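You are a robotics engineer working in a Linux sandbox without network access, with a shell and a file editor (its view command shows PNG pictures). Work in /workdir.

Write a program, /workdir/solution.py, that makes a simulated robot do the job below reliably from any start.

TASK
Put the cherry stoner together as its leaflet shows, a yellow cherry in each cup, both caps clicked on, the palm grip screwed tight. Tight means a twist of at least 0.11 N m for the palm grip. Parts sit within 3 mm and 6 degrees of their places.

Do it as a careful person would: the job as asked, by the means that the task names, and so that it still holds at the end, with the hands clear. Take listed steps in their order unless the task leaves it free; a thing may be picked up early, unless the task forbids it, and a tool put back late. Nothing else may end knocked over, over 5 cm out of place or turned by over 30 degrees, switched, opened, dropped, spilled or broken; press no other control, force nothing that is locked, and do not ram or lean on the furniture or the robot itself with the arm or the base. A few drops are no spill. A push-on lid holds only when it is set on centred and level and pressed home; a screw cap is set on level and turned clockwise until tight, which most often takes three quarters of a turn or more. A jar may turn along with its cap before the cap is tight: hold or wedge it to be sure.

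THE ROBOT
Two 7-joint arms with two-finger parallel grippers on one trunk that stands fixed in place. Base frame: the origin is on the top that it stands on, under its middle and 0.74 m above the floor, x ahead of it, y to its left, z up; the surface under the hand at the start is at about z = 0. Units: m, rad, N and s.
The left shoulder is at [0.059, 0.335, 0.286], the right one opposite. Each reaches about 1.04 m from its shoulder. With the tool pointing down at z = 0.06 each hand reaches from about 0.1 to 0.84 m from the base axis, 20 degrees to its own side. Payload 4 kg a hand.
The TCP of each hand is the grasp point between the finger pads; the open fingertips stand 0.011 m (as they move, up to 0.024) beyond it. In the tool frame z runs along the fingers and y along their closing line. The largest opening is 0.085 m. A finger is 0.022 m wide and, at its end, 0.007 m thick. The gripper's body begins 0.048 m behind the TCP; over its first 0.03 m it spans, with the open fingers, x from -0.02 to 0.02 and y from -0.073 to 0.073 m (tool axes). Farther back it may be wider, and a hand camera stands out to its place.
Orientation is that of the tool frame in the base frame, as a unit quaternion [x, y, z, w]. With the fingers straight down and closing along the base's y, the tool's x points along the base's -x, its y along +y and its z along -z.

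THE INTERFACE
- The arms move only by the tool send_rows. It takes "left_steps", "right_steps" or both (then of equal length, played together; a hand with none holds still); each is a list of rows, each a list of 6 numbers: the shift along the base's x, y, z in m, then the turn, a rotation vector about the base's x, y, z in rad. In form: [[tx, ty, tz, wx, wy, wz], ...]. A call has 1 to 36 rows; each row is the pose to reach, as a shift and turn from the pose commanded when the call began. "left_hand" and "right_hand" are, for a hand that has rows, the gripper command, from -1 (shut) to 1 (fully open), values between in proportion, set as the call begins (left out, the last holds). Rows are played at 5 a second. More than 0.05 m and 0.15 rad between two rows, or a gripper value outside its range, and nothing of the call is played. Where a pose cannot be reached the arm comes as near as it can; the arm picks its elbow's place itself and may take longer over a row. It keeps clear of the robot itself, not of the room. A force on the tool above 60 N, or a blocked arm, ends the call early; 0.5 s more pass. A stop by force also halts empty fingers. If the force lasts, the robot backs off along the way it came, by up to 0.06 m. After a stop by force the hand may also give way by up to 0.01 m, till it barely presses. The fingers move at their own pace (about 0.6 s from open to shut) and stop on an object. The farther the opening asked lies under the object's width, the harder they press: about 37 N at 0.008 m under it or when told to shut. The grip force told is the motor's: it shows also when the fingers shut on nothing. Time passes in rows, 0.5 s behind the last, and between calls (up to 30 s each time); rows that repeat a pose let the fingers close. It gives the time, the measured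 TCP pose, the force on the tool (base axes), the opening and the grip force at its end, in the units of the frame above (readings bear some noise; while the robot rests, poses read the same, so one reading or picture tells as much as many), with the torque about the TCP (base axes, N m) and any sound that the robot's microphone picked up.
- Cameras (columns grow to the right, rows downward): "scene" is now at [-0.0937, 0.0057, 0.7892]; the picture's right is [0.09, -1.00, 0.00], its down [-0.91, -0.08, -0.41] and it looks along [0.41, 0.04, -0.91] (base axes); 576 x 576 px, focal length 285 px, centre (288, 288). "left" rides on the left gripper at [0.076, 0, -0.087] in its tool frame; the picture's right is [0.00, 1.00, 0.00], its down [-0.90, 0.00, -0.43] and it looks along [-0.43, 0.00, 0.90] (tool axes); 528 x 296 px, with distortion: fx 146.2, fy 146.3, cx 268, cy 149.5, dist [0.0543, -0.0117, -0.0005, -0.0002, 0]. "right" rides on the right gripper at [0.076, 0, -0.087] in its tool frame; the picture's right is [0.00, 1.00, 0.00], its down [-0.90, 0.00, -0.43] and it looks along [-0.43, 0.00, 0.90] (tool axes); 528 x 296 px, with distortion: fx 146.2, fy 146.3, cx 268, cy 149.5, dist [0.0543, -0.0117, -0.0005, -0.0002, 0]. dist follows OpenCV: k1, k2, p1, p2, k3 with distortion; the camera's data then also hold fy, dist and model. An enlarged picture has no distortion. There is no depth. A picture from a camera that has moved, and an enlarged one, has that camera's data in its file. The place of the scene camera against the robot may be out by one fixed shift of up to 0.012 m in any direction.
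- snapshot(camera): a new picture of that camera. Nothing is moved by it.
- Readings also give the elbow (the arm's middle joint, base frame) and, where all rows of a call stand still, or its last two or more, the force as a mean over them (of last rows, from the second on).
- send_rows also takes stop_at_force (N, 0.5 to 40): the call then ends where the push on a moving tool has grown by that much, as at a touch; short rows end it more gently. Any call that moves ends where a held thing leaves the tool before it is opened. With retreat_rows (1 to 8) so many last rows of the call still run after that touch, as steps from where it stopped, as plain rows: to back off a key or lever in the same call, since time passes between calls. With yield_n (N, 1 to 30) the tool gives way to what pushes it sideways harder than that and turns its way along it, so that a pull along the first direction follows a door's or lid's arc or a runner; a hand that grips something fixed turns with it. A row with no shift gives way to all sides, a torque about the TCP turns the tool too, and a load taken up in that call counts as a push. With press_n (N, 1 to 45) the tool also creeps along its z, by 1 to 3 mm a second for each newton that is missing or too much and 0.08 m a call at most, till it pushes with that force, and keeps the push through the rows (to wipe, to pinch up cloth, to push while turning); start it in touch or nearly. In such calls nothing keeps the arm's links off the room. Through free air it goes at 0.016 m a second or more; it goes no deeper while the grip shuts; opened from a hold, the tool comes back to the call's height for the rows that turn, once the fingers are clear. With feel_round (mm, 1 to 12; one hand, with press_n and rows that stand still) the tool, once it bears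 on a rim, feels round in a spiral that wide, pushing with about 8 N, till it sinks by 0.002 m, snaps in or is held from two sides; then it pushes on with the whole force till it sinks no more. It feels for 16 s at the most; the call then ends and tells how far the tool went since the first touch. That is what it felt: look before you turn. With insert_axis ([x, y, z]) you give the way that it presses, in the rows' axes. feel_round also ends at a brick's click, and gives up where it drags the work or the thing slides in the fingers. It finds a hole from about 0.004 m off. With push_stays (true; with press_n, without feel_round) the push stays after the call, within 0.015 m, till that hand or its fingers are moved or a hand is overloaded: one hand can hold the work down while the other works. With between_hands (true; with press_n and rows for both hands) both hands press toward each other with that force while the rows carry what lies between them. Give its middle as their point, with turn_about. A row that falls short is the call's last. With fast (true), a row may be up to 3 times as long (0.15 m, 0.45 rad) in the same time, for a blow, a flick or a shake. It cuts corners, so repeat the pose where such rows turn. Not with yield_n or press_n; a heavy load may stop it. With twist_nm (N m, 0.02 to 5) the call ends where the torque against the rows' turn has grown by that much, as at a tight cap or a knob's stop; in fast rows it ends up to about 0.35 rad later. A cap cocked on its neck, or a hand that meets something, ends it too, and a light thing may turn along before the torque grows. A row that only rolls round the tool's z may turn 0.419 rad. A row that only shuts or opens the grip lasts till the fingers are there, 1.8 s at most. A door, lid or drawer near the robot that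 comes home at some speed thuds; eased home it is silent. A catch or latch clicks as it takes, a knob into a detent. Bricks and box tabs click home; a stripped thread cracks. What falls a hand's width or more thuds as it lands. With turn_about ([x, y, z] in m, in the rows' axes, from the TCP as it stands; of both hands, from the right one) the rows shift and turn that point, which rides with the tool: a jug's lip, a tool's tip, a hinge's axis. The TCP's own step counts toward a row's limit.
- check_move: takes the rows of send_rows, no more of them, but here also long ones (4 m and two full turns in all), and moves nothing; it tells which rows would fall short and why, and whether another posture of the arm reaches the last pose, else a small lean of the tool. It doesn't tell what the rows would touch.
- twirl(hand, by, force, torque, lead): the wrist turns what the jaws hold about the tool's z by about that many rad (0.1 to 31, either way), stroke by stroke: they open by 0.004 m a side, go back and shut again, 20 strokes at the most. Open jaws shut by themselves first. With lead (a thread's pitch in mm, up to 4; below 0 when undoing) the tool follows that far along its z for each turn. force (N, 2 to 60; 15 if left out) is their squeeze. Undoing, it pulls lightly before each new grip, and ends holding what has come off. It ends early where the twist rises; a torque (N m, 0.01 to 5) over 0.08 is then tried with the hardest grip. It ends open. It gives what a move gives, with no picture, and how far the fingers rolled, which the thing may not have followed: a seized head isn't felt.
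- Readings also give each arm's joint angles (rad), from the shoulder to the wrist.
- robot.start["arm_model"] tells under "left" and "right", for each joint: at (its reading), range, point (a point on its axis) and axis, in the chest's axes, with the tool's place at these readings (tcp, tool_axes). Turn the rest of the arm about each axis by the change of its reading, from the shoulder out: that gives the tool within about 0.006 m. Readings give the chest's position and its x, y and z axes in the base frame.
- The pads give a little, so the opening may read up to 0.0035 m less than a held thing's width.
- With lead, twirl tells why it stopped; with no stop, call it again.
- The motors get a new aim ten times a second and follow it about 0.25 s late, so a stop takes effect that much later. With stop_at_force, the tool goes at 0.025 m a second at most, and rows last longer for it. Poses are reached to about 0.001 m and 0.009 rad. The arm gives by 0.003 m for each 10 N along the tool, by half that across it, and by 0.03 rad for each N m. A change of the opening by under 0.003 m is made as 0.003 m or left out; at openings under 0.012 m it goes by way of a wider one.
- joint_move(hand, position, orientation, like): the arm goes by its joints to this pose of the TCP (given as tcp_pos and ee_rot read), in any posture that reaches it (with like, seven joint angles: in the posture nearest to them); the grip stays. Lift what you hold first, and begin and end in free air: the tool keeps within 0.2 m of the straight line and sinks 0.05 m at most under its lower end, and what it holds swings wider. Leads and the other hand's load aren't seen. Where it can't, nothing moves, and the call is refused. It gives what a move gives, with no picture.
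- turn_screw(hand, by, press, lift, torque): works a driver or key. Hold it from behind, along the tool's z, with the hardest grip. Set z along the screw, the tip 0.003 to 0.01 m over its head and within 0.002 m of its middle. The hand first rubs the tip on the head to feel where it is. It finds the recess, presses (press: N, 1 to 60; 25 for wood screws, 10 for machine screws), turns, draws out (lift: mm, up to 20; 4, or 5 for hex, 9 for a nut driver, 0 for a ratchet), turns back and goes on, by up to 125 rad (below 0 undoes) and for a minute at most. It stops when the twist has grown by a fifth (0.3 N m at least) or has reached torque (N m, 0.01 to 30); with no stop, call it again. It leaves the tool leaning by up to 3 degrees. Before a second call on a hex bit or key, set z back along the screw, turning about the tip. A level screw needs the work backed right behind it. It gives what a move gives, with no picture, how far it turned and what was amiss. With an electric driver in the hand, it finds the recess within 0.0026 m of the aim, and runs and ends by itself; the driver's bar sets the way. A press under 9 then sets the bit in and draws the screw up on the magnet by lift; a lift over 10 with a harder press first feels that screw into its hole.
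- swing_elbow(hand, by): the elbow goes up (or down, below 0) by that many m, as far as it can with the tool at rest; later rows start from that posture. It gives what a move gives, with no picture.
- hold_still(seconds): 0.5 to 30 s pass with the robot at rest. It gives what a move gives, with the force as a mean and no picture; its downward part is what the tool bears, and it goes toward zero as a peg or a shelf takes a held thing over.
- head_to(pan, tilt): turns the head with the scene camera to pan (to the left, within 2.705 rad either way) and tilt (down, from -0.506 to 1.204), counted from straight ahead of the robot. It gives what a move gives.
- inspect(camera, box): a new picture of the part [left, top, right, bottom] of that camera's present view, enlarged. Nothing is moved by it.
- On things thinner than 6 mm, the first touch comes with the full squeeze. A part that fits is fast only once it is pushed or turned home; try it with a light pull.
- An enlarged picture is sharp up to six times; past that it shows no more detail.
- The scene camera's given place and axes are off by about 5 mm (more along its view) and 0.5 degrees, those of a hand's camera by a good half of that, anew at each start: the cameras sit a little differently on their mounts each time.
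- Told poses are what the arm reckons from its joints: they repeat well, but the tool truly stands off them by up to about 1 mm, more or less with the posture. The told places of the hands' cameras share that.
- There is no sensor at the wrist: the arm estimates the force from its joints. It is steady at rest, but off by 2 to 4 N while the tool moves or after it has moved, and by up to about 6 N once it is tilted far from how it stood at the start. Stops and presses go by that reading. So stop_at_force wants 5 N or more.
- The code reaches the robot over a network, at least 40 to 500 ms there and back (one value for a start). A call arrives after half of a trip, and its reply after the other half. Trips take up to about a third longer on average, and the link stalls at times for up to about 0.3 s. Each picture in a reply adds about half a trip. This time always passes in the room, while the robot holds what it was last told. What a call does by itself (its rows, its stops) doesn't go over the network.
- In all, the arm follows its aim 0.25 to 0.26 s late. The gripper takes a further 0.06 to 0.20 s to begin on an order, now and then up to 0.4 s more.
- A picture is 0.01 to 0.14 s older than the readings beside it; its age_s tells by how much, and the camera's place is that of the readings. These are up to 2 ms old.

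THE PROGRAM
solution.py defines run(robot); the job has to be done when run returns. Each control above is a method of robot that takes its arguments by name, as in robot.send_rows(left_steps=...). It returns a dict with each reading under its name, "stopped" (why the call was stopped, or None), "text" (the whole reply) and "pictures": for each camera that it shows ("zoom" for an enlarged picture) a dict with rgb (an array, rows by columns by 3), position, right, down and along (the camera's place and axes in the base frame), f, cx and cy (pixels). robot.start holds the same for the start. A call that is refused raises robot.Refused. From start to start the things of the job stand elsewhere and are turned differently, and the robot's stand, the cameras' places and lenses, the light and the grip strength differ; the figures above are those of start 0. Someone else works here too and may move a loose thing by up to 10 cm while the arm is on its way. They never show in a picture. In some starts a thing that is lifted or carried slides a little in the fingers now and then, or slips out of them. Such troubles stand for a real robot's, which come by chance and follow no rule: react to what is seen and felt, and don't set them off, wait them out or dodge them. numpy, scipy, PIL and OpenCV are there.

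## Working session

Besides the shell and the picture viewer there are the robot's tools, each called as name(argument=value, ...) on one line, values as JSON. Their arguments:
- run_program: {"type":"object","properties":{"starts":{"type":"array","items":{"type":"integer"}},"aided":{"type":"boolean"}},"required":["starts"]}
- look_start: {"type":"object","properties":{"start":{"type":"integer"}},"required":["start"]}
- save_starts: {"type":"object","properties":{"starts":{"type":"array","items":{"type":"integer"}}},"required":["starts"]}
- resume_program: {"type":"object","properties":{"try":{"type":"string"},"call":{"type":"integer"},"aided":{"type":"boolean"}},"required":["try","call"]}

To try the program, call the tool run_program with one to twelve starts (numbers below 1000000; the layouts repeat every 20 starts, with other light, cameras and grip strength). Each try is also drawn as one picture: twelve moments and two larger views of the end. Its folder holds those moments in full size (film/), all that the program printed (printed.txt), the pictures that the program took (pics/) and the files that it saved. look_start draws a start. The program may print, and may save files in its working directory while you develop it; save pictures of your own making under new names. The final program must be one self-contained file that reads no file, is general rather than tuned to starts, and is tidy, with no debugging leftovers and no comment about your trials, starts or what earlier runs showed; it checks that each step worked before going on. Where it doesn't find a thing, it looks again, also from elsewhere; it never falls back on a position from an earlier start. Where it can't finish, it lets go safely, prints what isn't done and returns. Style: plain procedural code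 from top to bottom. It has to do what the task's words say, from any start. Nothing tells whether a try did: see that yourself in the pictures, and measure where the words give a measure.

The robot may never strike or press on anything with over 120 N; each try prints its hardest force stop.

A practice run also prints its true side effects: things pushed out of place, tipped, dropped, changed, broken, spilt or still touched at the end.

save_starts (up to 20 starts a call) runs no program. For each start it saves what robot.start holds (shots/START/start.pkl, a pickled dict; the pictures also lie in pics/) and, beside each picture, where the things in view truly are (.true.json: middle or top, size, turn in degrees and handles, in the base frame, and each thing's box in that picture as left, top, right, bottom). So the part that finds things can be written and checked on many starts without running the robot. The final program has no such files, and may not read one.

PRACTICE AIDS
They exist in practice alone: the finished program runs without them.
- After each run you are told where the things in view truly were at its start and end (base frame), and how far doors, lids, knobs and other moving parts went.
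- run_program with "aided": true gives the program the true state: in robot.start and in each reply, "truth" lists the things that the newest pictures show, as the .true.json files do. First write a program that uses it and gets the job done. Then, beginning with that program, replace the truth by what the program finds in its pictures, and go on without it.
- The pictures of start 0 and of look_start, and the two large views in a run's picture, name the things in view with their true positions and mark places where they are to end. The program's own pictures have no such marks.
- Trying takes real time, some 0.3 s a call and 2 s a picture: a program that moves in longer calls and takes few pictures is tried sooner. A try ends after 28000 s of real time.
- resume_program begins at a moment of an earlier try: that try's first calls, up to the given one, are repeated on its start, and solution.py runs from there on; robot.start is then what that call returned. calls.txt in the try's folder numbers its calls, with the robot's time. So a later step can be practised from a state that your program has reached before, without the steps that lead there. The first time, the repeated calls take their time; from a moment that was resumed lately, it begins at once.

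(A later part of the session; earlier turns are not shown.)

```bash
cd /workdir && ls && wc -l src/*.py && cat src/10_head.py src/20_arm.py
```

```text
__pycache__
build.sh
crop.py
dev
lay.py
mont.py
pics
pk.py
runs
shots
solution.py
src
start0
   87 src/10_head.py
  166 src/20_arm.py
   64 src/25_shapes.py
   94 src/27_parts.py
  178 src/30_pictures.py
  279 src/40_finding.py
  261 src/50_planning.py
  168 src/60_looking.py
  263 src/70_handling.py
  108 src/80_job.py
 1668 total
"""Puts the cherry stoner together: tray, cup plate, cherries, springs, punch bar, caps, palm grip.

Lengths are in metres and poses are 4x4 matrices in the robot's base frame. A part's own frame has
its origin in the middle of its underside, z up and, for a long part, x along it.
"""
import copy
import itertools
from contextlib import suppress
from types import SimpleNamespace

import cv2
import numpy as np
from scipy import ndimage
from scipy.optimize import least_squares
from scipy.spatial import ConvexHull
from scipy.spatial.transform import Rotation

HANDS = ("left", "right")
SIDE = {"left": 1, "right": -1}
OTHER = {"left": "right", "right": "left"}
UP = np.array([0.0, 0.0, 1.0])

# The arms: shoulder of the left one, link lengths, joint limits, and the hand camera's mount.
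SHOULDER = np.array([0.06, 0.33, 0.286])
UPPER_ARM, FOREARM, WRIST_TO_TCP = 0.421, 0.3144, 0.3095
JOINT_LIMITS = np.array([3.054, 2.199, 3.054, 2.531, 3.054, 2.042, 3.054])
CAMERA_IN_TOOL = np.array([[0.0, -0.9021, -0.4315, 0.076],
                           [1.0, 0.0, 0.0, 0.0],
                           [0.0, -0.4315, 0.9021, -0.087],
                           [0.0, 0.0, 0.0, 1.0]])

# What the program knows at any moment.
S = SimpleNamespace()


class Setback(Exception):
    """A step did not work out; the caller may try it again."""


# ---------------------------------------------------------------- poses

def shift(x=0.0, y=0.0, z=0.0):
    pose = np.eye(4)
    pose[:3, 3] = x, y, z
    return pose


def turn(x=0.0, y=0.0, z=0.0):
    """The pose that turns by a rotation vector."""
    pose = np.eye(4)
    pose[:3, :3] = cv2.Rodrigues(np.array([x, y, z], float))[0]
    return pose


def flat_pose(x, y, z=0.0, yaw=0.0):
    return shift(x, y, z) @ turn(z=yaw)


def tool_pose(place, yaw=0.0, lean=0.0):
    """Fingers down; at yaw 0 the camera faces the robot, and a positive lean raises it."""
    return shift(*place) @ turn(z=yaw) @ turn(y=np.pi + lean)


def inverse(pose):
    return np.linalg.inv(pose)


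def apply(pose, points):
    return np.asarray(points, float) @ pose[:3, :3].T + pose[:3, 3]


def rotation_between(first, second):
    return Rotation.from_matrix(second[:3, :3] @ first[:3, :3].T).as_rotvec()


def distance(first, second):
    return np.linalg.norm(first[:3, 3] - second[:3, 3])


def yaw_of(pose):
    return np.arctan2(pose[1, 0], pose[0, 0])


def unit(vectors):
    return vectors / np.maximum(np.linalg.norm(vectors, axis=-1, keepdims=True), 1e-12)


# ---------------------------------------------------------------- kinematics

def zyz_angles(frames):
    return (np.arctan2(frames[..., 1, 2], frames[..., 0, 2]),
            np.arccos(np.clip(frames[..., 2, 2], -1, 1)),
            np.arctan2(frames[..., 2, 1], -frames[..., 2, 0]))


def postures(hand, poses, swivel=0.35):
    """Approximate joint angles for tool poses, with the elbow swung outward from straight up."""
    mirror = np.diag([1.0, SIDE[hand], 1.0, 1.0])
    poses = mirror @ np.asarray(poses) @ mirror
    span = poses[..., :3, 3] - WRIST_TO_TCP * poses[..., :3, 2] - SHOULDER
    length = np.linalg.norm(span, axis=-1, keepdims=True)
    along = span / length
    outward = unit(np.cross(UP, along))
    height = np.cos(swivel) * np.cross(along, outward) + np.sin(swivel) * outward
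    cosine = np.clip((UPPER_ARM**2 + length**2 - FOREARM**2) / (2 * UPPER_ARM * length), -1, 1)
    upper = cosine * along + np.sqrt(1 - cosine**2) * height
    fore = unit(span - UPPER_ARM * upper)
    hinge = np.cross(height, along)
    q1, q2, q3 = zyz_angles(np.stack([np.cross(hinge, upper), hinge, upper], -1))
    q4 = np.arccos(np.clip((upper * fore).sum(-1), -1, 1))
    wrist = np.stack([np.cross(hinge, fore), hinge, fore], -2) @ poses[..., :3, :3]
    q5, q6, q7 = zyz_angles(wrist)
    return np.stack([-q1, q2, q3, q4, q5, q6, (q7 + 2 * np.pi) % (2 * np.pi) - np.pi], -1)


def strain(hand, poses):
    """How awkward tool poses are for an arm: 0 when easy, infinite when out of reach."""
    angles = postures(hand, poses)
    room = JOINT_LIMITS - np.abs(angles)
    room[..., [0, 2]] = 1.0
    room[..., 3] = np.minimum(room[..., 3] + 0.02, angles[..., 3] - 0.45)
    room[..., 6] -= 0.25
    cost = (np.clip(1 - room / 0.45, 0, None)**2).sum(-1)
    return np.where(room.min(-1) > 0.04, cost, np.inf)


def shoulder_place(hand):
    return SHOULDER[:2] * [1, SIDE[hand]]


def glide(hand, first, second, fine=1):
    """Poses a row apart from one pose to the next.

    The tool rolls the way that the wrist has room for, and a long move bends round the shoulder.
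    """
    axis = np.cross(first[:3, 2], second[:3, 2])
    swing = unit(axis) * np.arctan2(np.linalg.norm(axis), first[:3, 2] @ second[:3, 2])
    roll = yaw_of(inverse(turn(*swing) @ first) @ second)
    far = distance(first, second) > 0.15
    if abs(roll) > 0.8 or far:
        here = distance(first, tool(hand)) < 0.005 and np.linalg.norm(rotation_between(first, tool(hand))) < 0.05
        begin = joints(hand)[6] if here else postures(hand, first)[6]
        wanted = SIDE[hand] * (postures(hand, second)[6] - begin)
        roll += 2 * np.pi * np.round((wanted - roll) / (2 * np.pi))
    line = np.linspace(first[:3, 3], second[:3, 3], 21)
    if far:
        spokes = line[:, :2] - shoulder_place(hand)
        radii = np.linalg.norm(spokes, axis=1, keepdims=True)
        line[:, :2] += unit(spokes) * np.clip(min(radii[0, 0], radii[-1, 0], 0.44) - radii, 0, None)
    length = 20 * np.linalg.norm(np.diff(line, axis=0), axis=1).max()
    count = fine * int(np.ceil(max(length / 0.047, np.hypot(roll, np.linalg.norm(swing)) / 0.14, 1)))
    poses = []
    for part in np.arange(1, count + 1) / count:
        pose = turn(*swing * part) @ first @ turn(z=roll * part)
        pose[:3, 3] = [np.interp(20 * part, range(21), line[:, axis]) for axis in range(3)]
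        poses.append(pose)
    return poses


def trace(hand, stops):
    return [pose for pair in zip(stops, stops[1:]) for pose in glide(hand, *pair)]


# ---------------------------------------------------------------- moving

def command(name, **arguments):
    reply = getattr(S.robot, name)(**arguments)
    if "left_tcp_pos" in reply:
        S.reading = reply
    return reply


def tool(hand):
    pose = shift(*S.reading[hand + "_tcp_pos"])
    pose[:3, :3] = Rotation.from_quat(S.reading[hand + "_ee_rot"]).as_matrix()
    return pose


def joints(hand):
    return np.array(S.reading[hand + "_joint angles"])


def opening(hand):
    return S.reading[hand + "_finger_gap"]


def tip_depth(gap):
    """How far the fingertips stand beyond the TCP."""
    return 0.024 - 0.013 * ((gap - 0.01) / 0.075)**2


def rows_for(hand, poses):
    aim = S.aim[hand]
    return [np.r_[pose[:3, 3] - aim[:3, 3], rotation_between(aim, pose)].tolist() for pose in poses]


def forget_aim(hand):
    """The commanded pose is not told; after a stop it is taken from the readings again."""
    S.aim[hand], S.aim_count[hand] = tool(hand), 1


def settle_aim(hand, pose):
    """Averages the readings of free moves into the commanded pose."""
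    if distance(pose, tool(hand)) > 0.002:
        forget_aim(hand)
        return
    S.aim_count[hand] += 1
    share = 1 / S.aim_count[hand]
    aim = turn(*share * rotation_between(pose, tool(hand))) @ pose
    aim[:3, 3] = pose[:3, 3] + share * (tool(hand)[:3, 3] - pose[:3, 3])
    S.aim[hand] = aim


def play(paths, gap=None, **options):
    """Plays a list of poses for each given hand; tells whether all of them arrived."""
    count = max(len(poses) for poses in paths.values())
    paths = {hand: poses + poses[-1:] * (count - len(poses)) for hand, poses in paths.items()}
    for begin in range(0, count, 36):
        arguments = {hand + "_steps": rows_for(hand, poses[begin:begin + 36]) for hand, poses in paths.items()}
        if gap is not None:
            arguments.update({hand + "_hand": float(np.clip(gap / 0.0425 - 1, -1, 1)) for hand in paths})
        reply = command("send_rows", **arguments, **options)
        short = any("out of reach" in key for key in reply)
        for hand, poses in paths.items():
            if short or reply["stopped"] or "press_n" in options:
                forget_aim(hand)
            else:
                settle_aim(hand, poses[begin:begin + 36][-1])
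        if short or reply["stopped"]:
            return False
    return True


def move(hand, *stops, **options):
    return play({hand: trace(hand, [S.aim[hand], *stops])}, **options)


def set_gap(hand, gap):
    play({hand: [S.aim[hand]]}, gap=gap)


def jump(hand, pose):
    """Goes by the joints to a pose high above the table, into the arm's usual posture."""
    try:
        command("joint_move", hand=hand, position=pose[:3, 3].tolist(),
                orientation=Rotation.from_matrix(pose[:3, :3]).as_quat().tolist(),
                like=postures(hand, pose).tolist())
    except S.robot.Refused:
        return False
    forget_aim(hand)
    return distance(pose, tool(hand)) < 0.005
```

```bash
cd /workdir && cat src/70_handling.py src/80_job.py
```

```text
# ---------------------------------------------------------------- handling

TOUCH = 8.0
TIGHT = 0.3

# Where a part is tried when it does not go in: mm along it and across it, and degrees of turn.
NUDGES = [(0, 0, 0), (2, 0, 0), (-2, 0, 0), (0, 2, 0), (0, -2, 0), (0, 0, 0.8), (0, 0, -0.8),
          (2, 2, 0), (-2, -2, 0), (2, -2, 0), (-2, 2, 0)]


def creep(hand, *stops, force=TOUCH):
    """Moves slowly and stops at a touch; tells whether the hand arrived."""
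    return move(hand, *stops, stop_at_force=force)


def feel(hand, goal):
    """Moves very slowly and stops at a light touch."""
    count = int(distance(S.aim[hand], goal) / 0.0015) + 1
    play({hand: glide(hand, S.aim[hand], goal, fine=count)}, stop_at_force=6.0)


def heard(sound):
    return sound in str(S.reading.get("heard"))


def travel(hand, goal, gap):
    """Brings a hand over the table to a pose; the other hand makes way first, unless it holds something."""
    other, load = OTHER[hand], S.load[hand]
    if S.busy_hand == other and not S.load[other]:
        go_home(other)
    S.busy_hand = hand
    points = obstacles(but=load and load.thing)
    if S.load[other]:
        points = np.vstack([points, gripper_skin(tool(other), opening(other))])
    stops = route(hand, S.aim[hand], goal, gap, points, load and (load.thing.kind, load.hold))
    if stops is None:
        raise Setback("there is no clear way for the hand")
    poses = trace(hand, [S.aim[hand], stops[0]]) + stops[:1] * 2 + trace(hand, stops) + stops[-1:]
    arrived = play({hand: poses}, gap=None if load else gap)
    if not arrived and not S.reading["stopped"]:
        arrived = jump(hand, stops[-1])
    if arrived and distance(goal, stops[-1]) > 0.001:
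        arrived = creep(hand, goal)
    if load:
        check_grip(hand)
    if not arrived:
        raise Setback("the hand did not get through")


def go_home(hand):
    travel(hand, home(hand), 0.085)
    S.busy_hand = None


def squeezed_gap(kind, width):
    """The opening asked for when gripping; a cherry is only squeezed a little."""
    return width - 0.005 if kind == "cherry" else 0.0


def has_something(hand):
    load = S.load[hand]
    return load is not None and opening(hand) > squeezed_gap(load.thing.kind, load.width) + 0.0008


def check_grip(hand):
    load = S.load[hand]
    if not has_something(hand) or abs(opening(hand) - load.width + 0.0015) > 0.004:
        raise Setback(f"the {load.thing.kind} is not properly in the fingers")


def reach_for(plan, spread=ON_THE_TABLE):
    """Brings the open fingers round a thing, making sure on the way that it is still there."""
    hand, thing = plan.hand, plan.thing
    S.last_try = hand, thing.pose @ plan.grasp
    travel(hand, backed_off(thing.pose @ plan.grasp, HOVER), plan.way.gap)
    confirm(thing, close_ups(thing.kind, thing.pose, [hand]), spread)
    pick = thing.pose @ plan.grasp
    if not creep(hand, backed_off(pick, HOVER - 0.01), pick):
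        raise Setback(f"the fingers met something on their way to the {thing.kind}")
    confirm(copy.copy(thing), close_ups(thing.kind, thing.pose, [hand]), spread)


def grip(plan):
    """Shuts the fingers, which centre the thing between them; they open again if they have missed it."""
    hand, thing, way = plan.hand, plan.thing, plan.way
    miss = (inverse(tool(hand)) @ thing.pose @ plan.grasp)[:3, 3] * [1, 0, 1]
    set_gap(hand, squeezed_gap(thing.kind, way.width))
    S.load[hand] = SimpleNamespace(thing=thing, hold=shift(*miss) @ way.hold, width=way.width)
    try:
        check_grip(hand)
        if thing.kind not in LONG:
            S.load[hand].hold = measure_hold(hand, [hand], [0.002, 0.001, 0.0005, 0, 0, 0], (0.005, 0.003, 0.002, 0.002))
    except Setback:
        let_go(hand)
        raise


def take(plan):
    reach_for(plan)
    grip(plan)
    pick = S.aim[plan.hand]
    arrived = creep(plan.hand, raised(pick, 0.025), raised(backed_off(pick, HOVER - 0.025), 0.025), force=15)
    check_grip(plan.hand)
    if not arrived:
        raise Setback(f"the {plan.thing.kind} did not come up")


def take_over(plan):
    """One hand offers a lying part in the air, and the other one takes it upright."""
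    giver, thing = plan.offer.hand, plan.thing
    take(plan.offer)
    travel(giver, plan.offer.place, plan.offer.way.width)
    look_at_load(giver)
    offered = copy.copy(plan)
    offered.thing = resting_as(UPRIGHT[thing.kind], thing.pose)
    reach_for(offered, IN_THE_AIR)
    grip(offered)
    S.load[plan.hand].thing, thing.seen = thing, offered.thing.seen
    let_go(giver)
    go_home(giver)


def measure_hold(hand, cameras, spread, reaches):
    """The held thing's pose in the tool frame, as the cameras show it."""
    load = S.load[hand]
    kind, expected = load.thing.kind, tool(hand) @ load.hold
    seen = UPRIGHT[kind] if expected[2, 2] > 0.9 else load.thing.seen
    pose, match = fit(seen, expected, close_ups(kind, expected, cameras), tool(hand) @ shift(z=0.015), spread, reaches)
    if match < 0.25:
        raise Setback(f"the {kind} cannot be made out in the fingers")
    return inverse(tool(hand)) @ pose


def look_at_load(hand):
    """Tells whether the held thing has slid or swung in the fingers, and if so notes how it sits now."""
    check_grip(hand)
    load = S.load[hand]
    kind, hold = load.thing.kind, load.hold
    if kind != "cherry":
        spread = [0.002 if kind in LONG else 0.0007, 0.0005, 0.004, 0, 0.01 if kind in FASTENED else 0.05, 0]
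        hold = measure_hold(hand, [hand, "scene"], spread, (0.008, 0.006, 0.004, 0.003, 0.002, 0.002))
        hold[1, 3] = load.hold[1, 3]
    slid = displacement(kind, hold, load.hold) > 0.0035
    if slid:
        load.hold = hold
    load.thing.pose = tool(hand) @ load.hold
    return slid


def let_go(hand):
    load = S.load[hand]
    set_gap(hand, max(opening(hand), load.width + 0.009))
    S.load[hand] = None
    if not creep(hand, backed_off(S.aim[hand], HOVER)):
        raise Setback(f"the fingers did not come free of the {load.thing.kind}")


def set_down(hand, place, seen):
    """Leaves the held thing on the table, with the tool at this pose, to rest as in the sight."""
    load = S.load[hand]
    S.last_try = hand, place
    travel(hand, raised(place, HOVER), load.width)
    if creep(hand, raised(place, 0.009)):
        feel(hand, place)
    frame = place @ load.hold @ inverse(seen.rest)
    load.thing.seen = seen
    load.thing.pose = flat_pose(*frame[:2, 3], 0.01 * (seen is UPRIGHT["bar"]), yaw_of(frame)) @ seen.rest
    let_go(hand)


def insert(hand, step, spin, base):
    """Brings the held part down into its seat, spun about the vertical as given."""
    load = S.load[hand]
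    seat = base @ step.seat @ spin
    clear = step.entry + 0.009

    def above(height):
        return raised(seat, height) @ inverse(load.hold)

    def height():
        return (tool(hand) @ load.hold)[2, 3] - seat[2, 3]

    S.last_try = hand, above(0)
    travel(hand, above(max(step.entry + 0.025, 0.16 - seat[2, 3] if step.kind == "tray" else 0.05)), load.width)
    look_at_load(hand)
    if step.kind in LONG:
        sight_base("scene")
    else:
        base = sight_base(hand)
    for x, y, yaw in NUDGES:
        seat = base @ step.seat @ spin @ flat_pose(x / 1000, y / 1000, 0, np.radians(yaw))
        if not creep(hand, above(clear + 0.004), above(clear)):
            raise Setback(f"the {step.kind} met something above its seat")
        if look_at_load(hand):
            creep(hand, above(clear))
        feel(hand, above(max(step.entry - 0.01, step.rest)))
        if height() < step.entry - 0.0025 and not (step.entry > 0.02 and look_at_load(hand)):
            if height() > step.rest + 0.001:
                creep(hand, above(step.rest), force=step.force)
            if height() < max(step.rest, 0) + 0.008:
                return
        creep(hand, raised(S.aim[hand], clear + 0.004 - height()), force=15)
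        look_at_load(hand)
    raise Setback(f"the {step.kind} does not go into its seat")


def screw_down(hand, thing):
    """Turns the palm grip until the twist rises, and once more to be sure; tells whether it is tight."""
    for _ in range(6):
        reply = command("twirl", hand=hand, by=16, torque=TIGHT, lead=1.0)
        forget_aim(hand)
        S.rolled += reply["fingers rolled"]
        if reply["stopped"] and reply["fingers rolled"] < 0.3:
            return S.rolled > 15
    return False


def mount(plan, step):
    """Takes a part and puts it in its seat; the hand sights the base first if the part would hide it."""
    hand, thing = plan.hand, plan.thing
    spin = turn(z=yaw_of(inverse(S.base.pose) @ plan.place @ plan.way.hold))
    base, S.last_kind, S.rolled = S.base.pose, step.kind, 0.0
    if step.kind in LONG:
        S.last_try = hand, plan.place
        travel(hand, raised(plan.place, 0.16 - step.seat[2, 3]), plan.way.gap)
        base = sight_base(hand)
    if plan.offer:
        take_over(plan)
    else:
        take(plan)
    insert(hand, step, spin, base)
    thing.fast = screw_down(hand, thing) if step.kind == "palm grip" else step.kind == "cap" and heard("snap")
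    thing.seen, thing.pose = UPRIGHT[thing.kind], S.base.pose @ step.seat
    let_go(hand)
    if not thing.fast and not in_place(thing, close_ups(thing.kind, thing.pose, [hand, "scene"])):
        raise Setback(f"the {thing.kind} is not in its seat")
    count_as_mounted(thing, step)


def fasten(thing):
    """Screws the palm grip further, or pushes on a cap with the shut fingertips until it snaps or stands firm."""
    plan = best_plan([thing], thing.pose @ spins(thing.seen), straight=True)
    if not plan:
        raise Setback(f"the {thing.kind} cannot be reached")
    hand = plan.hand
    if thing.kind == "palm grip":
        reach_for(plan)
        grip(plan)
        thing.fast = screw_down(hand, thing)
        let_go(hand)
    else:
        pose = thing.pose @ plan.grasp
        pose[:3, 3] = apply(thing.pose, [0, 0, 0.02 + tip_depth(0)])
        S.last_try = hand, pose
        travel(hand, raised(pose, 0.05), 0.0)
        sight_base(hand)
        stopped = not creep(hand, raised(pose, -0.009), force=25)
        thing.fast = heard("snap") or stopped and abs(tool(hand)[2, 3] - pose[2, 3] + 0.002) < 0.002
        creep(hand, raised(pose, 0.05))
    if not thing.fast:
        raise Setback(f"the {thing.kind} is not fast")


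# ---------------------------------------------------------------- the job

def in_the_way(kind, pose, part):
    """The loose things that a long part would meet on its way up from a pose."""
    if kind not in LONG:
        return []
    path = [raised(pose, height) for height in (0.004, 0.012, 0.02, 0.03, 0.045)]
    return [thing for thing in loose() if thing is not part
            and clearance(SOLIDS[kind], path, apply(thing.pose, SKINS[thing.kind])) < 0.0005]


def move_to_free_spot(options, step):
    """Moves a thing as the first feasible pair of thing and sight says; tells whether there was one."""
    for thing, seen in options:
        plan = plan_moving(thing, seen, step)
        if plan:
            take(plan)
            set_down(plan.hand, plan.place, seen)
            confirm(thing, close_ups(thing.kind, thing.pose, [plan.hand, "scene"]))
            return True
    return False


def work_on(step):
    """Mounts a part, or else moves one thing that hinders that, or stands the part up."""
    parts = loose(step.kind)
    if not parts:
        raise Setback(f"no {step.kind} can be found")
    seat = S.base.pose @ step.seat
    hindrances = in_the_way(step.kind, parts[0].pose, parts[0]) + in_the_way(step.kind, seat, parts[0])
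    if move_to_free_spot([(thing, thing.seen) for thing in hindrances], step):
        return
    ready = [part for part in parts if not overturned(part)]
    plan = ready and plan_mounting(ready, step)
    if plan:
        mount(plan, step)
        return
    options = [(part, righted(part.seen)) for part in parts if overturned(part)]
    neighbours = [thing for thing in loose() if thing.kind != step.kind and distance(thing.pose, parts[0].pose) < 0.08]
    if not move_to_free_spot(options + [(thing, thing.seen) for thing in parts + neighbours], step):
        raise Setback(f"the {step.kind} cannot be reached")


def not_fast():
    return [thing for thing in S.things if thing.step and not thing.fast]


def put_away(hand):
    """Sets the held thing down on a free spot or, failing that, on whatever is under it."""
    load = S.load[hand]
    seen = load.thing.seen
    spots = free_spots(load.thing, seen)[:60]
    if spots:
        poses, prices = with_spins(seen, spots, seen.rest)
        place, _ = cheapest_pose(hand, poses @ inverse(load.hold), prices, load.width + 0.009,
                                 obstacles(but=load.thing), 8.0)
        with suppress(Setback):
            if place is not None:
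                set_down(hand, place, seen)
    if has_something(hand):
        creep(hand, raised(S.aim[hand], -lowest(SOLIDS[load.thing.kind], S.aim[hand] @ load.hold)))


def free_hands():
    """After a setback: sets down what a hand still holds, and backs both hands off."""
    for hand in HANDS:
        if has_something(hand):
            put_away(hand)
        if S.load[hand]:
            with suppress(Setback):
                let_go(hand)
        elif tool(hand)[2, 3] < 0.2:
            creep(hand, backed_off(S.aim[hand], 0.05))


def begin(robot):
    S.robot, S.reading, S.lens = robot, robot.start, robot.start["pictures"]
    S.mount = {camera: np.eye(4) for camera in S.lens}
    S.wood = {camera: np.array([4.9, 0.27, 0.55]) for camera in S.lens}
    S.aim, S.aim_count, S.load = {}, {}, dict.fromkeys(HANDS)
    S.shunned = {hand: [] for hand in HANDS}
    S.things, S.base_yaw, S.calibrated = [], np.pi / 2, False
    S.busy_hand = S.last_try = S.last_kind = None
    for hand in HANDS:
        forget_aim(hand)


def run(robot):
    begin(robot)
    for _ in range(14):
        try:
            S.last_try = None
            survey()
            for _ in range(40):
                if not_fast():
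                    fasten(not_fast()[0])
                elif open_steps():
                    work_on(open_steps()[0])
            break
        except Setback as setback:
            print(f"Setback: {setback}.")
            if S.last_try:
                S.shunned[S.last_try[0]].append(S.last_try[1])
            free_hands()
    clear_the_view()
    undone = [thing.kind for thing in not_fast()] + [step.kind for step in open_steps()]
    if undone:
        print("Not done:", ", ".join(undone))
```

```bash
cd /workdir && cat src/25_shapes.py src/27_parts.py src/30_pictures.py
```

```text
# ---------------------------------------------------------------- shapes

def block(x, y, z):
    """The corners of a box, from its spans in mm."""
    return np.array(list(itertools.product(x, y, z))) / 1000


def ring(radius, z, x=0.0, count=24):
    angles = np.arange(count) * 2 * np.pi / count
    return np.column_stack([x + radius * np.cos(angles), radius * np.sin(angles), np.full(count, z)]) / 1000


def rod(radius, z, x=0.0):
    return np.vstack([ring(radius, height, x) for height in z])


def ball(radius):
    return np.vstack([ring(radius * np.sin(angle), radius * (1 - np.cos(angle)))
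                      for angle in np.linspace(0, np.pi, 13)])


def limb(first, second, radius):
    """A rod between two points of the base frame."""
    along = unit(second - first)
    across = unit(np.cross(along, [0.9, 0.3, 0.1]))
    circle = ring(1000 * radius, 0, count=12) @ [across, np.cross(along, across), along]
    return np.vstack([first + circle, second + circle])


def skin(pieces, spacing):
    """Points spread over the surfaces of convex pieces."""
    points = []
    for piece in pieces:
        for corners in piece[ConvexHull(piece).simplices]:
            count = int(np.linalg.norm(corners - np.roll(corners, 1, 0), axis=1).max() / spacing) + 1
            i, j = np.tril_indices(count + 1)
            points.append(np.column_stack([count - i, i - j, j]) / count @ corners)
    points = np.vstack(points)
    return points[np.unique((points / (0.7 * spacing)).round(), axis=0, return_index=True)[1]]


def gripper_blocks(gap):
    """The gripper and the wrist, in the tool frame."""
    half, tip = 500 * gap, 1000 * tip_depth(gap)
    fingers = [block((-wide, wide), (side * half, side * (half + thick)), (back, tip - front))
               for wide, thick, front, back in ((11, 7, 0, tip - 38), (11, 13.5, 6.5, tip - 40),
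                                                (14, 22, 35, tip - 46), (18, 35, 43, -50))
               for side in (-1, 1)]
    return fingers + [block((-20, 20), (-75, 75), (-103, -48)), block((-47, 47), (-47, 47), (-350, -103)),
                      block((-56, -30), (-16, 16), (-125, -84)), block((55, 100), (-22, 22), (-125, -84)),
                      block((0, 88), (-46, 46), (-220, -125))]


TRUNK = [rod(50, (0, 95)), block((-35, 75), (-26, 26), (93, 119)), block((-45, 22), (-24, 24), (119, 500))]
TRUNK += [rod(50, (0, 340)) + [SHOULDER[0], side * SHOULDER[1], 0] for side in (-1, 1)]


def arm_pieces(hand):
    """An arm as it stands now, without its gripper."""
    elbow = np.array(S.reading[hand + "_elbow"])
    wrist = apply(tool(hand), [0, 0, -WRIST_TO_TCP])
    return [limb(SHOULDER * [1, SIDE[hand], 1], elbow, 0.075), limb(elbow, wrist, 0.06)]


# ---------------------------------------------------------------- the things on the table

PARTS = {"tray": 1, "plate": 1, "bar": 1, "palm grip": 1, "cap": 2, "cherry": 6, "spring": 2}
LONG = ("tray", "plate", "bar")
FASTENED = ("cap", "palm grip")
POSTS = (-116, 116)
CUPS = (-80, -48, -16, 16, 48, 80)
PUNCHES = [rod(2.5, (0, 30), x) for x in CUPS]
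GRIP_HEAD = np.vstack([ring(11, 15), rod(20, (20, 28.5)), ring(16, 31), ring(8, 34)])
CAP_FACES = [rod(8.4, (0.5, 19))]

# Each kind of thing as convex pieces.
SOLIDS = {
    "base": [block((-135, 135), (-45, 45), (0, 17))]
    + [rod(radius, span, x) for x in POSTS for radius, span in ((9.5, (17, 44)), (4, (44, 136)))]
    + [block((end * 55, end * 101), (-28, 28), (17, 23)) for end in (-1, 1)],
    "tray": [block((-97, 97), (-24, 24), (0, 24))],
    "plate": [block((-130, 130), (-19, 19), (0, 10))],
    "cherry": [ball(12)],
    "spring": [rod(7, (0, 56))],
    "bar": [block((-130, 130), (-12, 12), (30, 42)), rod(3, (42, 54))] + PUNCHES,
    "cap": [rod(9, (0, 20))],
    "palm grip": [GRIP_HEAD, rod(11, (0, 15))],
    "cherry holder": [block((-75, 75), (-50, 50), (0, 13))],
    "spring holder": [block((-50, 50), (-25, 25), (0, 12))] + [rod(4, (12, 32), x) for x in (-20, 20)],
    "bar holder": [block((-110, 110), (-22, 22), (0, 4))]
    + [block((end * 94, end * 108), (-22, 22), (4, 46)) for end in (-1, 1)],
    "hidden bar holder": [block((-150, 150), (-22, 22), (0, 4))]
    + [block((end * 55, end * 150), (-22, 22), (4, 46)) for end in (-1, 1)],
    "leaflet": [np.vstack([block((-210, 210), (4, -188), (0,)), block((-210, 210), (-92,), (265,))])],
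}
SKINS = {kind: skin(pieces, 0.014 if kind == "leaflet" else 0.005) for kind, pieces in SOLIDS.items()}


def sight(kind, look, least, faces, holes=(), rest=np.eye(4), turns=0, floors=(0.0,), pinch=None):
    """How a kind of thing shows in one of its resting poses, and how it is taken from there.

    The outlines of its faces and holes are matched against the look of its material, and count from the
    least merit on. It is sought through so many half turns, on floors of the given heights. The pinch
    gives, in mm, the width, the height at which it is held, how far the tips reach below that, and the
    places along it where it may be held, best first.
    """
    return SimpleNamespace(kind=kind, look=look, least=least, faces=faces, holes=list(holes), rest=rest,
                           turns=turns, floors=floors, pinch=pinch, upright=rest[2, 2] > 0.9)


RAISED = (0.0, 0.011)
ALONG = (0, 8, -8, 16, -16, 26, -26)
SIGHTS = [
    sight("base", "grey", 1.25, [block((-135, 135), (-45, 45), (14.5,))], turns=1),
    sight("leaflet", "white", 0.8, [block((-210, 210), (-4, 4), (0,))], turns=1),
    sight("cherry holder", "beech", 0.85, [block((-75, 75), (-50, 50), (13,))], turns=1),
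    sight("spring holder", "beech", 0.85, [block((-50, 50), (-25, 25), (12,))], turns=1),
    sight("bar holder", "beech", 0.65, [block((-108, 108), (-22, 22), (4,))], turns=1),
    sight("tray", "red", 0.9, SOLIDS["tray"], turns=1, floors=(0.0, 0.017), pinch=(48, 14, 8, ALONG)),
    sight("plate", "white", 1.1, [block((-130, 130), (-19, 19), (10,))],
          [ring(7.7, 10, x) for x in CUPS] + [ring(4.5, 10, x) for x in POSTS], turns=1, pinch=(38, 6, 4, ALONG)),
    sight("bar", "grey", 1.0, [block((-130, 130), (-12, 12), (42,))], [ring(4.7, 42, x) for x in POSTS],
          turns=1, floors=(0.01,), pinch=(24, 36, 8, ALONG)),
    sight("bar", "grey", 0.8, [block((-130, 130), (12,), (30, 42))] + PUNCHES,
          rest=shift(0, 0.036, 0.012) @ turn(x=np.pi / 2), turns=2, floors=(0.0, 0.01), pinch=(12, 12, 7, (32, -32))),
    sight("palm grip", "black", 1.1, SOLIDS["palm grip"], floors=RAISED, pinch=(40, 23, 7, (0,))),
    sight("palm grip", "black", 1.1, SOLIDS["palm grip"], rest=shift(-0.019, 0, 0.01) @ turn(y=1.1), turns=2,
          floors=RAISED, pinch=(40, 21, 8, (2,))),
    sight("palm grip", "black", 1.1, SOLIDS["palm grip"], rest=shift(z=0.034) @ turn(y=np.pi), floors=RAISED,
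          pinch=(40, 11, 7, (0,))),
    sight("cap", "red", 1.05, CAP_FACES, floors=RAISED, pinch=(18, 13, 7, (0, 5, -5))),
    sight("cap", "red", 1.05, CAP_FACES, rest=shift(-0.01, 0, 0.009) @ turn(y=np.pi / 2), turns=2, floors=RAISED,
          pinch=(18, 9, 6, (4.5,))),
    sight("cap", "red", 1.05, CAP_FACES, rest=shift(z=0.02) @ turn(y=np.pi), floors=RAISED, pinch=(18, 13, 6, (3, -3))),
    sight("cherry", "fruit", 0.8, SOLIDS["cherry"], floors=RAISED, pinch=(24, 12, 6, (0, 5, -5))),
    sight("spring", "wire", 0.9, SOLIDS["spring"], floors=RAISED, pinch=(14, 45, 12, (0, 5, -5))),
    sight("spring", "wire", 0.95, SOLIDS["spring"], rest=shift(-0.028, 0, 0.007) @ turn(y=np.pi / 2), turns=1,
          floors=RAISED, pinch=(14, 7, 5, (15,))),
]
UPRIGHT = {seen.kind: seen for seen in SIGHTS if seen.upright}
LYING = {seen.kind: seen for seen in SIGHTS if abs(seen.rest[2, 2]) < 0.9}


def step(kind, x, z, entry, rest=0, force=8):
    """A part's seat on the base (mm), and how it gets there.

    The entry is how far above the seat it first meets what guides it. It is brought down to the rest
    height above the seat, or until it pushes with the force.
    """
    return SimpleNamespace(kind=kind, seat=shift(x / 1000, 0, z / 1000), entry=entry / 1000, rest=rest / 1000,
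                           force=force)


STEPS = ([step("tray", 0, 17, 6), step("plate", 0, 44, 92)] + [step("cherry", x, 51, 12, 1, 6) for x in CUPS]
         + [step("spring", x, 54, 82) for x in POSTS] + [step("bar", 0, 80, 26)]
         + [step("cap", x, 123, 13, -6, 18) for x in POSTS] + [step("palm grip", 0, 122, 12, 3, 6)])


# ---------------------------------------------------------------- pictures

PIXELS_A_METRE = 2000


def camera_frame(data):
    pose = shift(*data["position"])
    pose[:3, :3] = Rotation.from_matrix(np.column_stack([data["right"], data["down"], data["along"]])).as_matrix()
    return pose


def camera_pose(picture):
    return picture.told @ S.mount[picture.camera]


def project(picture, points):
    local = apply(inverse(camera_pose(picture)), points)
    return local[..., :2] / np.maximum(local[..., 2:], 0.005) * picture.f + picture.centre


def paint(picture, pieces, grow=0):
    """Marks the pixels that these convex pieces cover."""
    mask = np.zeros(picture.rgb.shape[:2], np.uint8)
    for piece in pieces:
        if apply(inverse(camera_pose(picture)), piece)[:, 2].min() > 0.005:
            cv2.fillConvexPoly(mask, cv2.convexHull(project(picture, piece).round().astype(np.int32)), 1)
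    return cv2.dilate(mask, np.ones((2 * grow + 1, 2 * grow + 1), np.uint8)) > 0


def develop(picture, robot_pieces):
    """Adds where the robot is not in the way, and brightness and tints as against the wooden top."""
    picture.clear = ~paint(picture, robot_pieces, 4)
    red, green, blue = cv2.split(np.log(cv2.GaussianBlur(picture.rgb.astype(np.float32), (0, 0), 0.8) + 12))
    tints = np.dstack([green, red - green, green - blue])
    wood = picture.clear & (np.abs(tints - [4.9, 0.27, 0.6]) < [0.8, 0.17, 0.3]).all(-1)
    if wood.mean() > 0.05:
        S.wood[picture.camera] = np.median(tints[wood][::7], axis=0)
    picture.wood = S.wood[picture.camera]
    picture.tints = (tints - picture.wood).astype(np.float32)
    picture.look = None
    return picture


def enlarge(camera, box, depth=np.inf):
    """An enlarged picture; what lies of the robot beyond the depth is mere background."""
    data = command("inspect", camera=camera, box=[int(edge) for edge in box])["pictures"]["zoom"]
    picture = SimpleNamespace(camera=camera, rgb=np.asarray(data["rgb"]), told=camera_frame(data), f=data["f"],
                              centre=np.array([data["cx"], data["cy"]]) - 0.5)
    pieces = list(TRUNK)
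    for hand in HANDS:
        pieces += arm_pieces(hand) + [apply(tool(hand), piece) for piece in gripper_blocks(opening(hand))]
    view = inverse(picture.told)
    return develop(picture, [piece for piece in pieces if apply(view, piece)[:, 2].min() < depth])


def photograph(camera, points):
    """A list with one enlarged picture that takes in these points, or none if they are out of view."""
    lens = S.lens[camera]
    told = camera_frame(lens) if camera == "scene" else tool(camera) @ CAMERA_IN_TOOL
    local = apply(inverse(told @ S.mount[camera]), points)
    rays = np.clip(local[:, :2] / np.maximum(local[:, 2:], 0.01), -1.6, 1.6)
    square = (rays**2).sum(1, keepdims=True)
    k1, k2 = lens.get("dist", (0, 0))[:2]
    pixels = rays * (1 + k1 * square + k2 * square**2) * lens["f"] + [lens["cx"], lens["cy"]]
    size = np.array(np.shape(lens["rgb"])[1::-1])
    low, high = np.clip(pixels.min(0), 0, size), np.clip(pixels.max(0) + 1, 0, size)
    if (high - low).min() < 8:
        return []
    span = size * min(1, max(*(high - low) / size, lens["f"] / (PIXELS_A_METRE * max(local[:, 2].mean(), 0.1))))
    low = np.clip((low + high - span) / 2, 0, size - span)
    return [enlarge(camera, [*low, *low + span], local[:, 2].max())]


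def without(pictures, things):
    """The pictures with these things blanked out."""
    pieces = [apply(thing.pose, piece) for thing in things for piece in SOLIDS[thing.kind]]
    pictures = [copy.copy(picture) for picture in pictures]
    for picture in pictures:
        picture.clear = picture.clear & ~paint(picture, pieces, 3)
    return pictures


def grid(low, high, step):
    """A patch of the table: rows run along x, columns along y."""
    low = np.asarray(low[:2], float)
    return SimpleNamespace(low=low, step=step, shape=tuple(((high[:2] - low) / step).astype(int) + 1))


def from_above(picture, image, area, height):
    """What an image holds where the points of a level patch appear in it; 0 outside of it."""
    view = inverse(camera_pose(picture))[:3] @ np.array(
        [[0, area.step, area.low[0]], [area.step, 0, area.low[1]], [0, 0, height], [0, 0, 1]])
    lens = np.array([[picture.f, 0, picture.centre[0]], [0, picture.f, picture.centre[1]], [0, 0, 1]])
    return cv2.warpPerspective(image.astype(np.float32), lens @ view, area.shape[::-1],
                               flags=cv2.INTER_LINEAR | cv2.WARP_INVERSE_MAP)


def ramp(values, zero, one):
    return np.clip((values - zero) / (one - zero), 0, 1)


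# ---------------------------------------------------------------- calibration on the wood grain

def grain_map(pictures, area):
    """The table's grain as seen from one place, and where it is bare wood."""
    grain, bare = np.zeros(area.shape, np.float32), np.zeros(area.shape, bool)
    for picture in pictures:
        wood = picture.clear & (np.abs(picture.tints) < [0.8, 0.1, 0.2]).all(-1)
        light = from_above(picture, picture.tints @ [2, 0, -1], area, 0)
        detail = cv2.GaussianBlur(light, (0, 0), 0.9) - cv2.GaussianBlur(light, (0, 0), 2.6)
        good = (from_above(picture, wood, area, 0) > 0.99) & (np.abs(detail) < 0.09)
        good = cv2.erode(good.astype(np.uint8), np.ones((9, 9), np.uint8)) > 0
        grain[good] = detail[good]
        bare |= good
    return grain, cv2.blur(bare.astype(np.float32), (36, 36)) > 0.93


def match_grain(first, second, area, reach):
    """Pairs of table points that show the same grain in two maps, with a weight matrix for each."""
    half = 18
    both = first[1] & second[1]
    edge = half + reach
    pairs = []
    for i, j in itertools.product(*(range(edge, size - edge, 28) for size in area.shape)):
        if not both[i, j]:
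            continue
        score = cv2.matchTemplate(second[0][i - edge:i + edge, j - edge:j + edge],
                                  first[0][i - half:i + half, j - half:j + half], cv2.TM_CCOEFF_NORMED)
        k, m = np.unravel_index(score.argmax(), score.shape)
        if score[k, m] < 0.55 or not (0 < k < 2 * reach and 0 < m < 2 * reach):
            continue
        top = score[k - 1:k + 2, m - 1:m + 2].astype(float)
        skew = (top[0, 2] + top[2, 0] - top[0, 0] - top[2, 2]) / 4
        sharpness = np.array([[top[:, 1] @ [-1, 2, -1], skew], [skew, top[1] @ [-1, 2, -1]]])
        if np.linalg.eigvalsh(sharpness)[0] > 0.001:
            peak = np.linalg.solve(sharpness, [top[2, 1] - top[0, 1], top[1, 2] - top[1, 0]]) / 2
            spots = np.array([[i, j], [i + k - reach, j + m - reach] + peak]) * area.step + area.low
            pairs.append((*spots, np.linalg.cholesky(np.linalg.inv(np.linalg.inv(sharpness) / 20 + np.eye(2)))))
    return [np.array(column) for column in zip(*pairs)]


def calibrate(views, area):
    """Corrects how the three cameras sit, so that all views agree on the grain."""
    cameras = list(S.mount)
    spread = np.array([[0.012] * 3 + [0.01] * 3 if camera == "scene" else [0.003] * 3 + [0.005] * 3
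                       for camera in cameras]).ravel()

    def mounts(values):
        return {camera: shift(*six[:3]) @ turn(*six[3:]) for camera, six in zip(cameras, values.reshape(-1, 6))}

    def rays(view, spots):
        return apply(inverse(camera_pose(view[0])), np.column_stack([spots, np.zeros(len(spots))]))

    def landing(view, directions, mount):
        pose = view[0].told @ mount[view[0].camera]
        directions = directions @ pose[:3, :3].T
        return pose[:2, 3] - directions[:, :2] * pose[2, 3] / directions[:, 2:]

    def misfit(values, links):
        mount = mounts(values)
        gaps = [np.einsum("ni,nij->nj", landing(a, rays_a, mount) - landing(b, rays_b, mount), weights).ravel()
                for a, rays_a, b, rays_b, weights in links]
        return np.concatenate([1000 * gap for gap in gaps] + [values / spread])

    values = np.zeros(len(spread))
    for reach in (30, 6, 3):
        maps = [grain_map(view, area) for view in views]
        links = []
        for (a, map_a), (b, map_b) in itertools.combinations(zip(views, maps), 2):
            pairs = match_grain(map_a, map_b, area, reach)
            if pairs:
                links.append((a, rays(a, pairs[0]), b, rays(b, pairs[1]), pairs[2]))
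        result = least_squares(misfit, values, args=(links,), loss="soft_l1", f_scale=0.3, x_scale=0.001, max_nfev=30)
        values = result.x
        S.mount = mounts(values)
    return np.median(np.abs(result.fun)), len(result.fun) // 2
```

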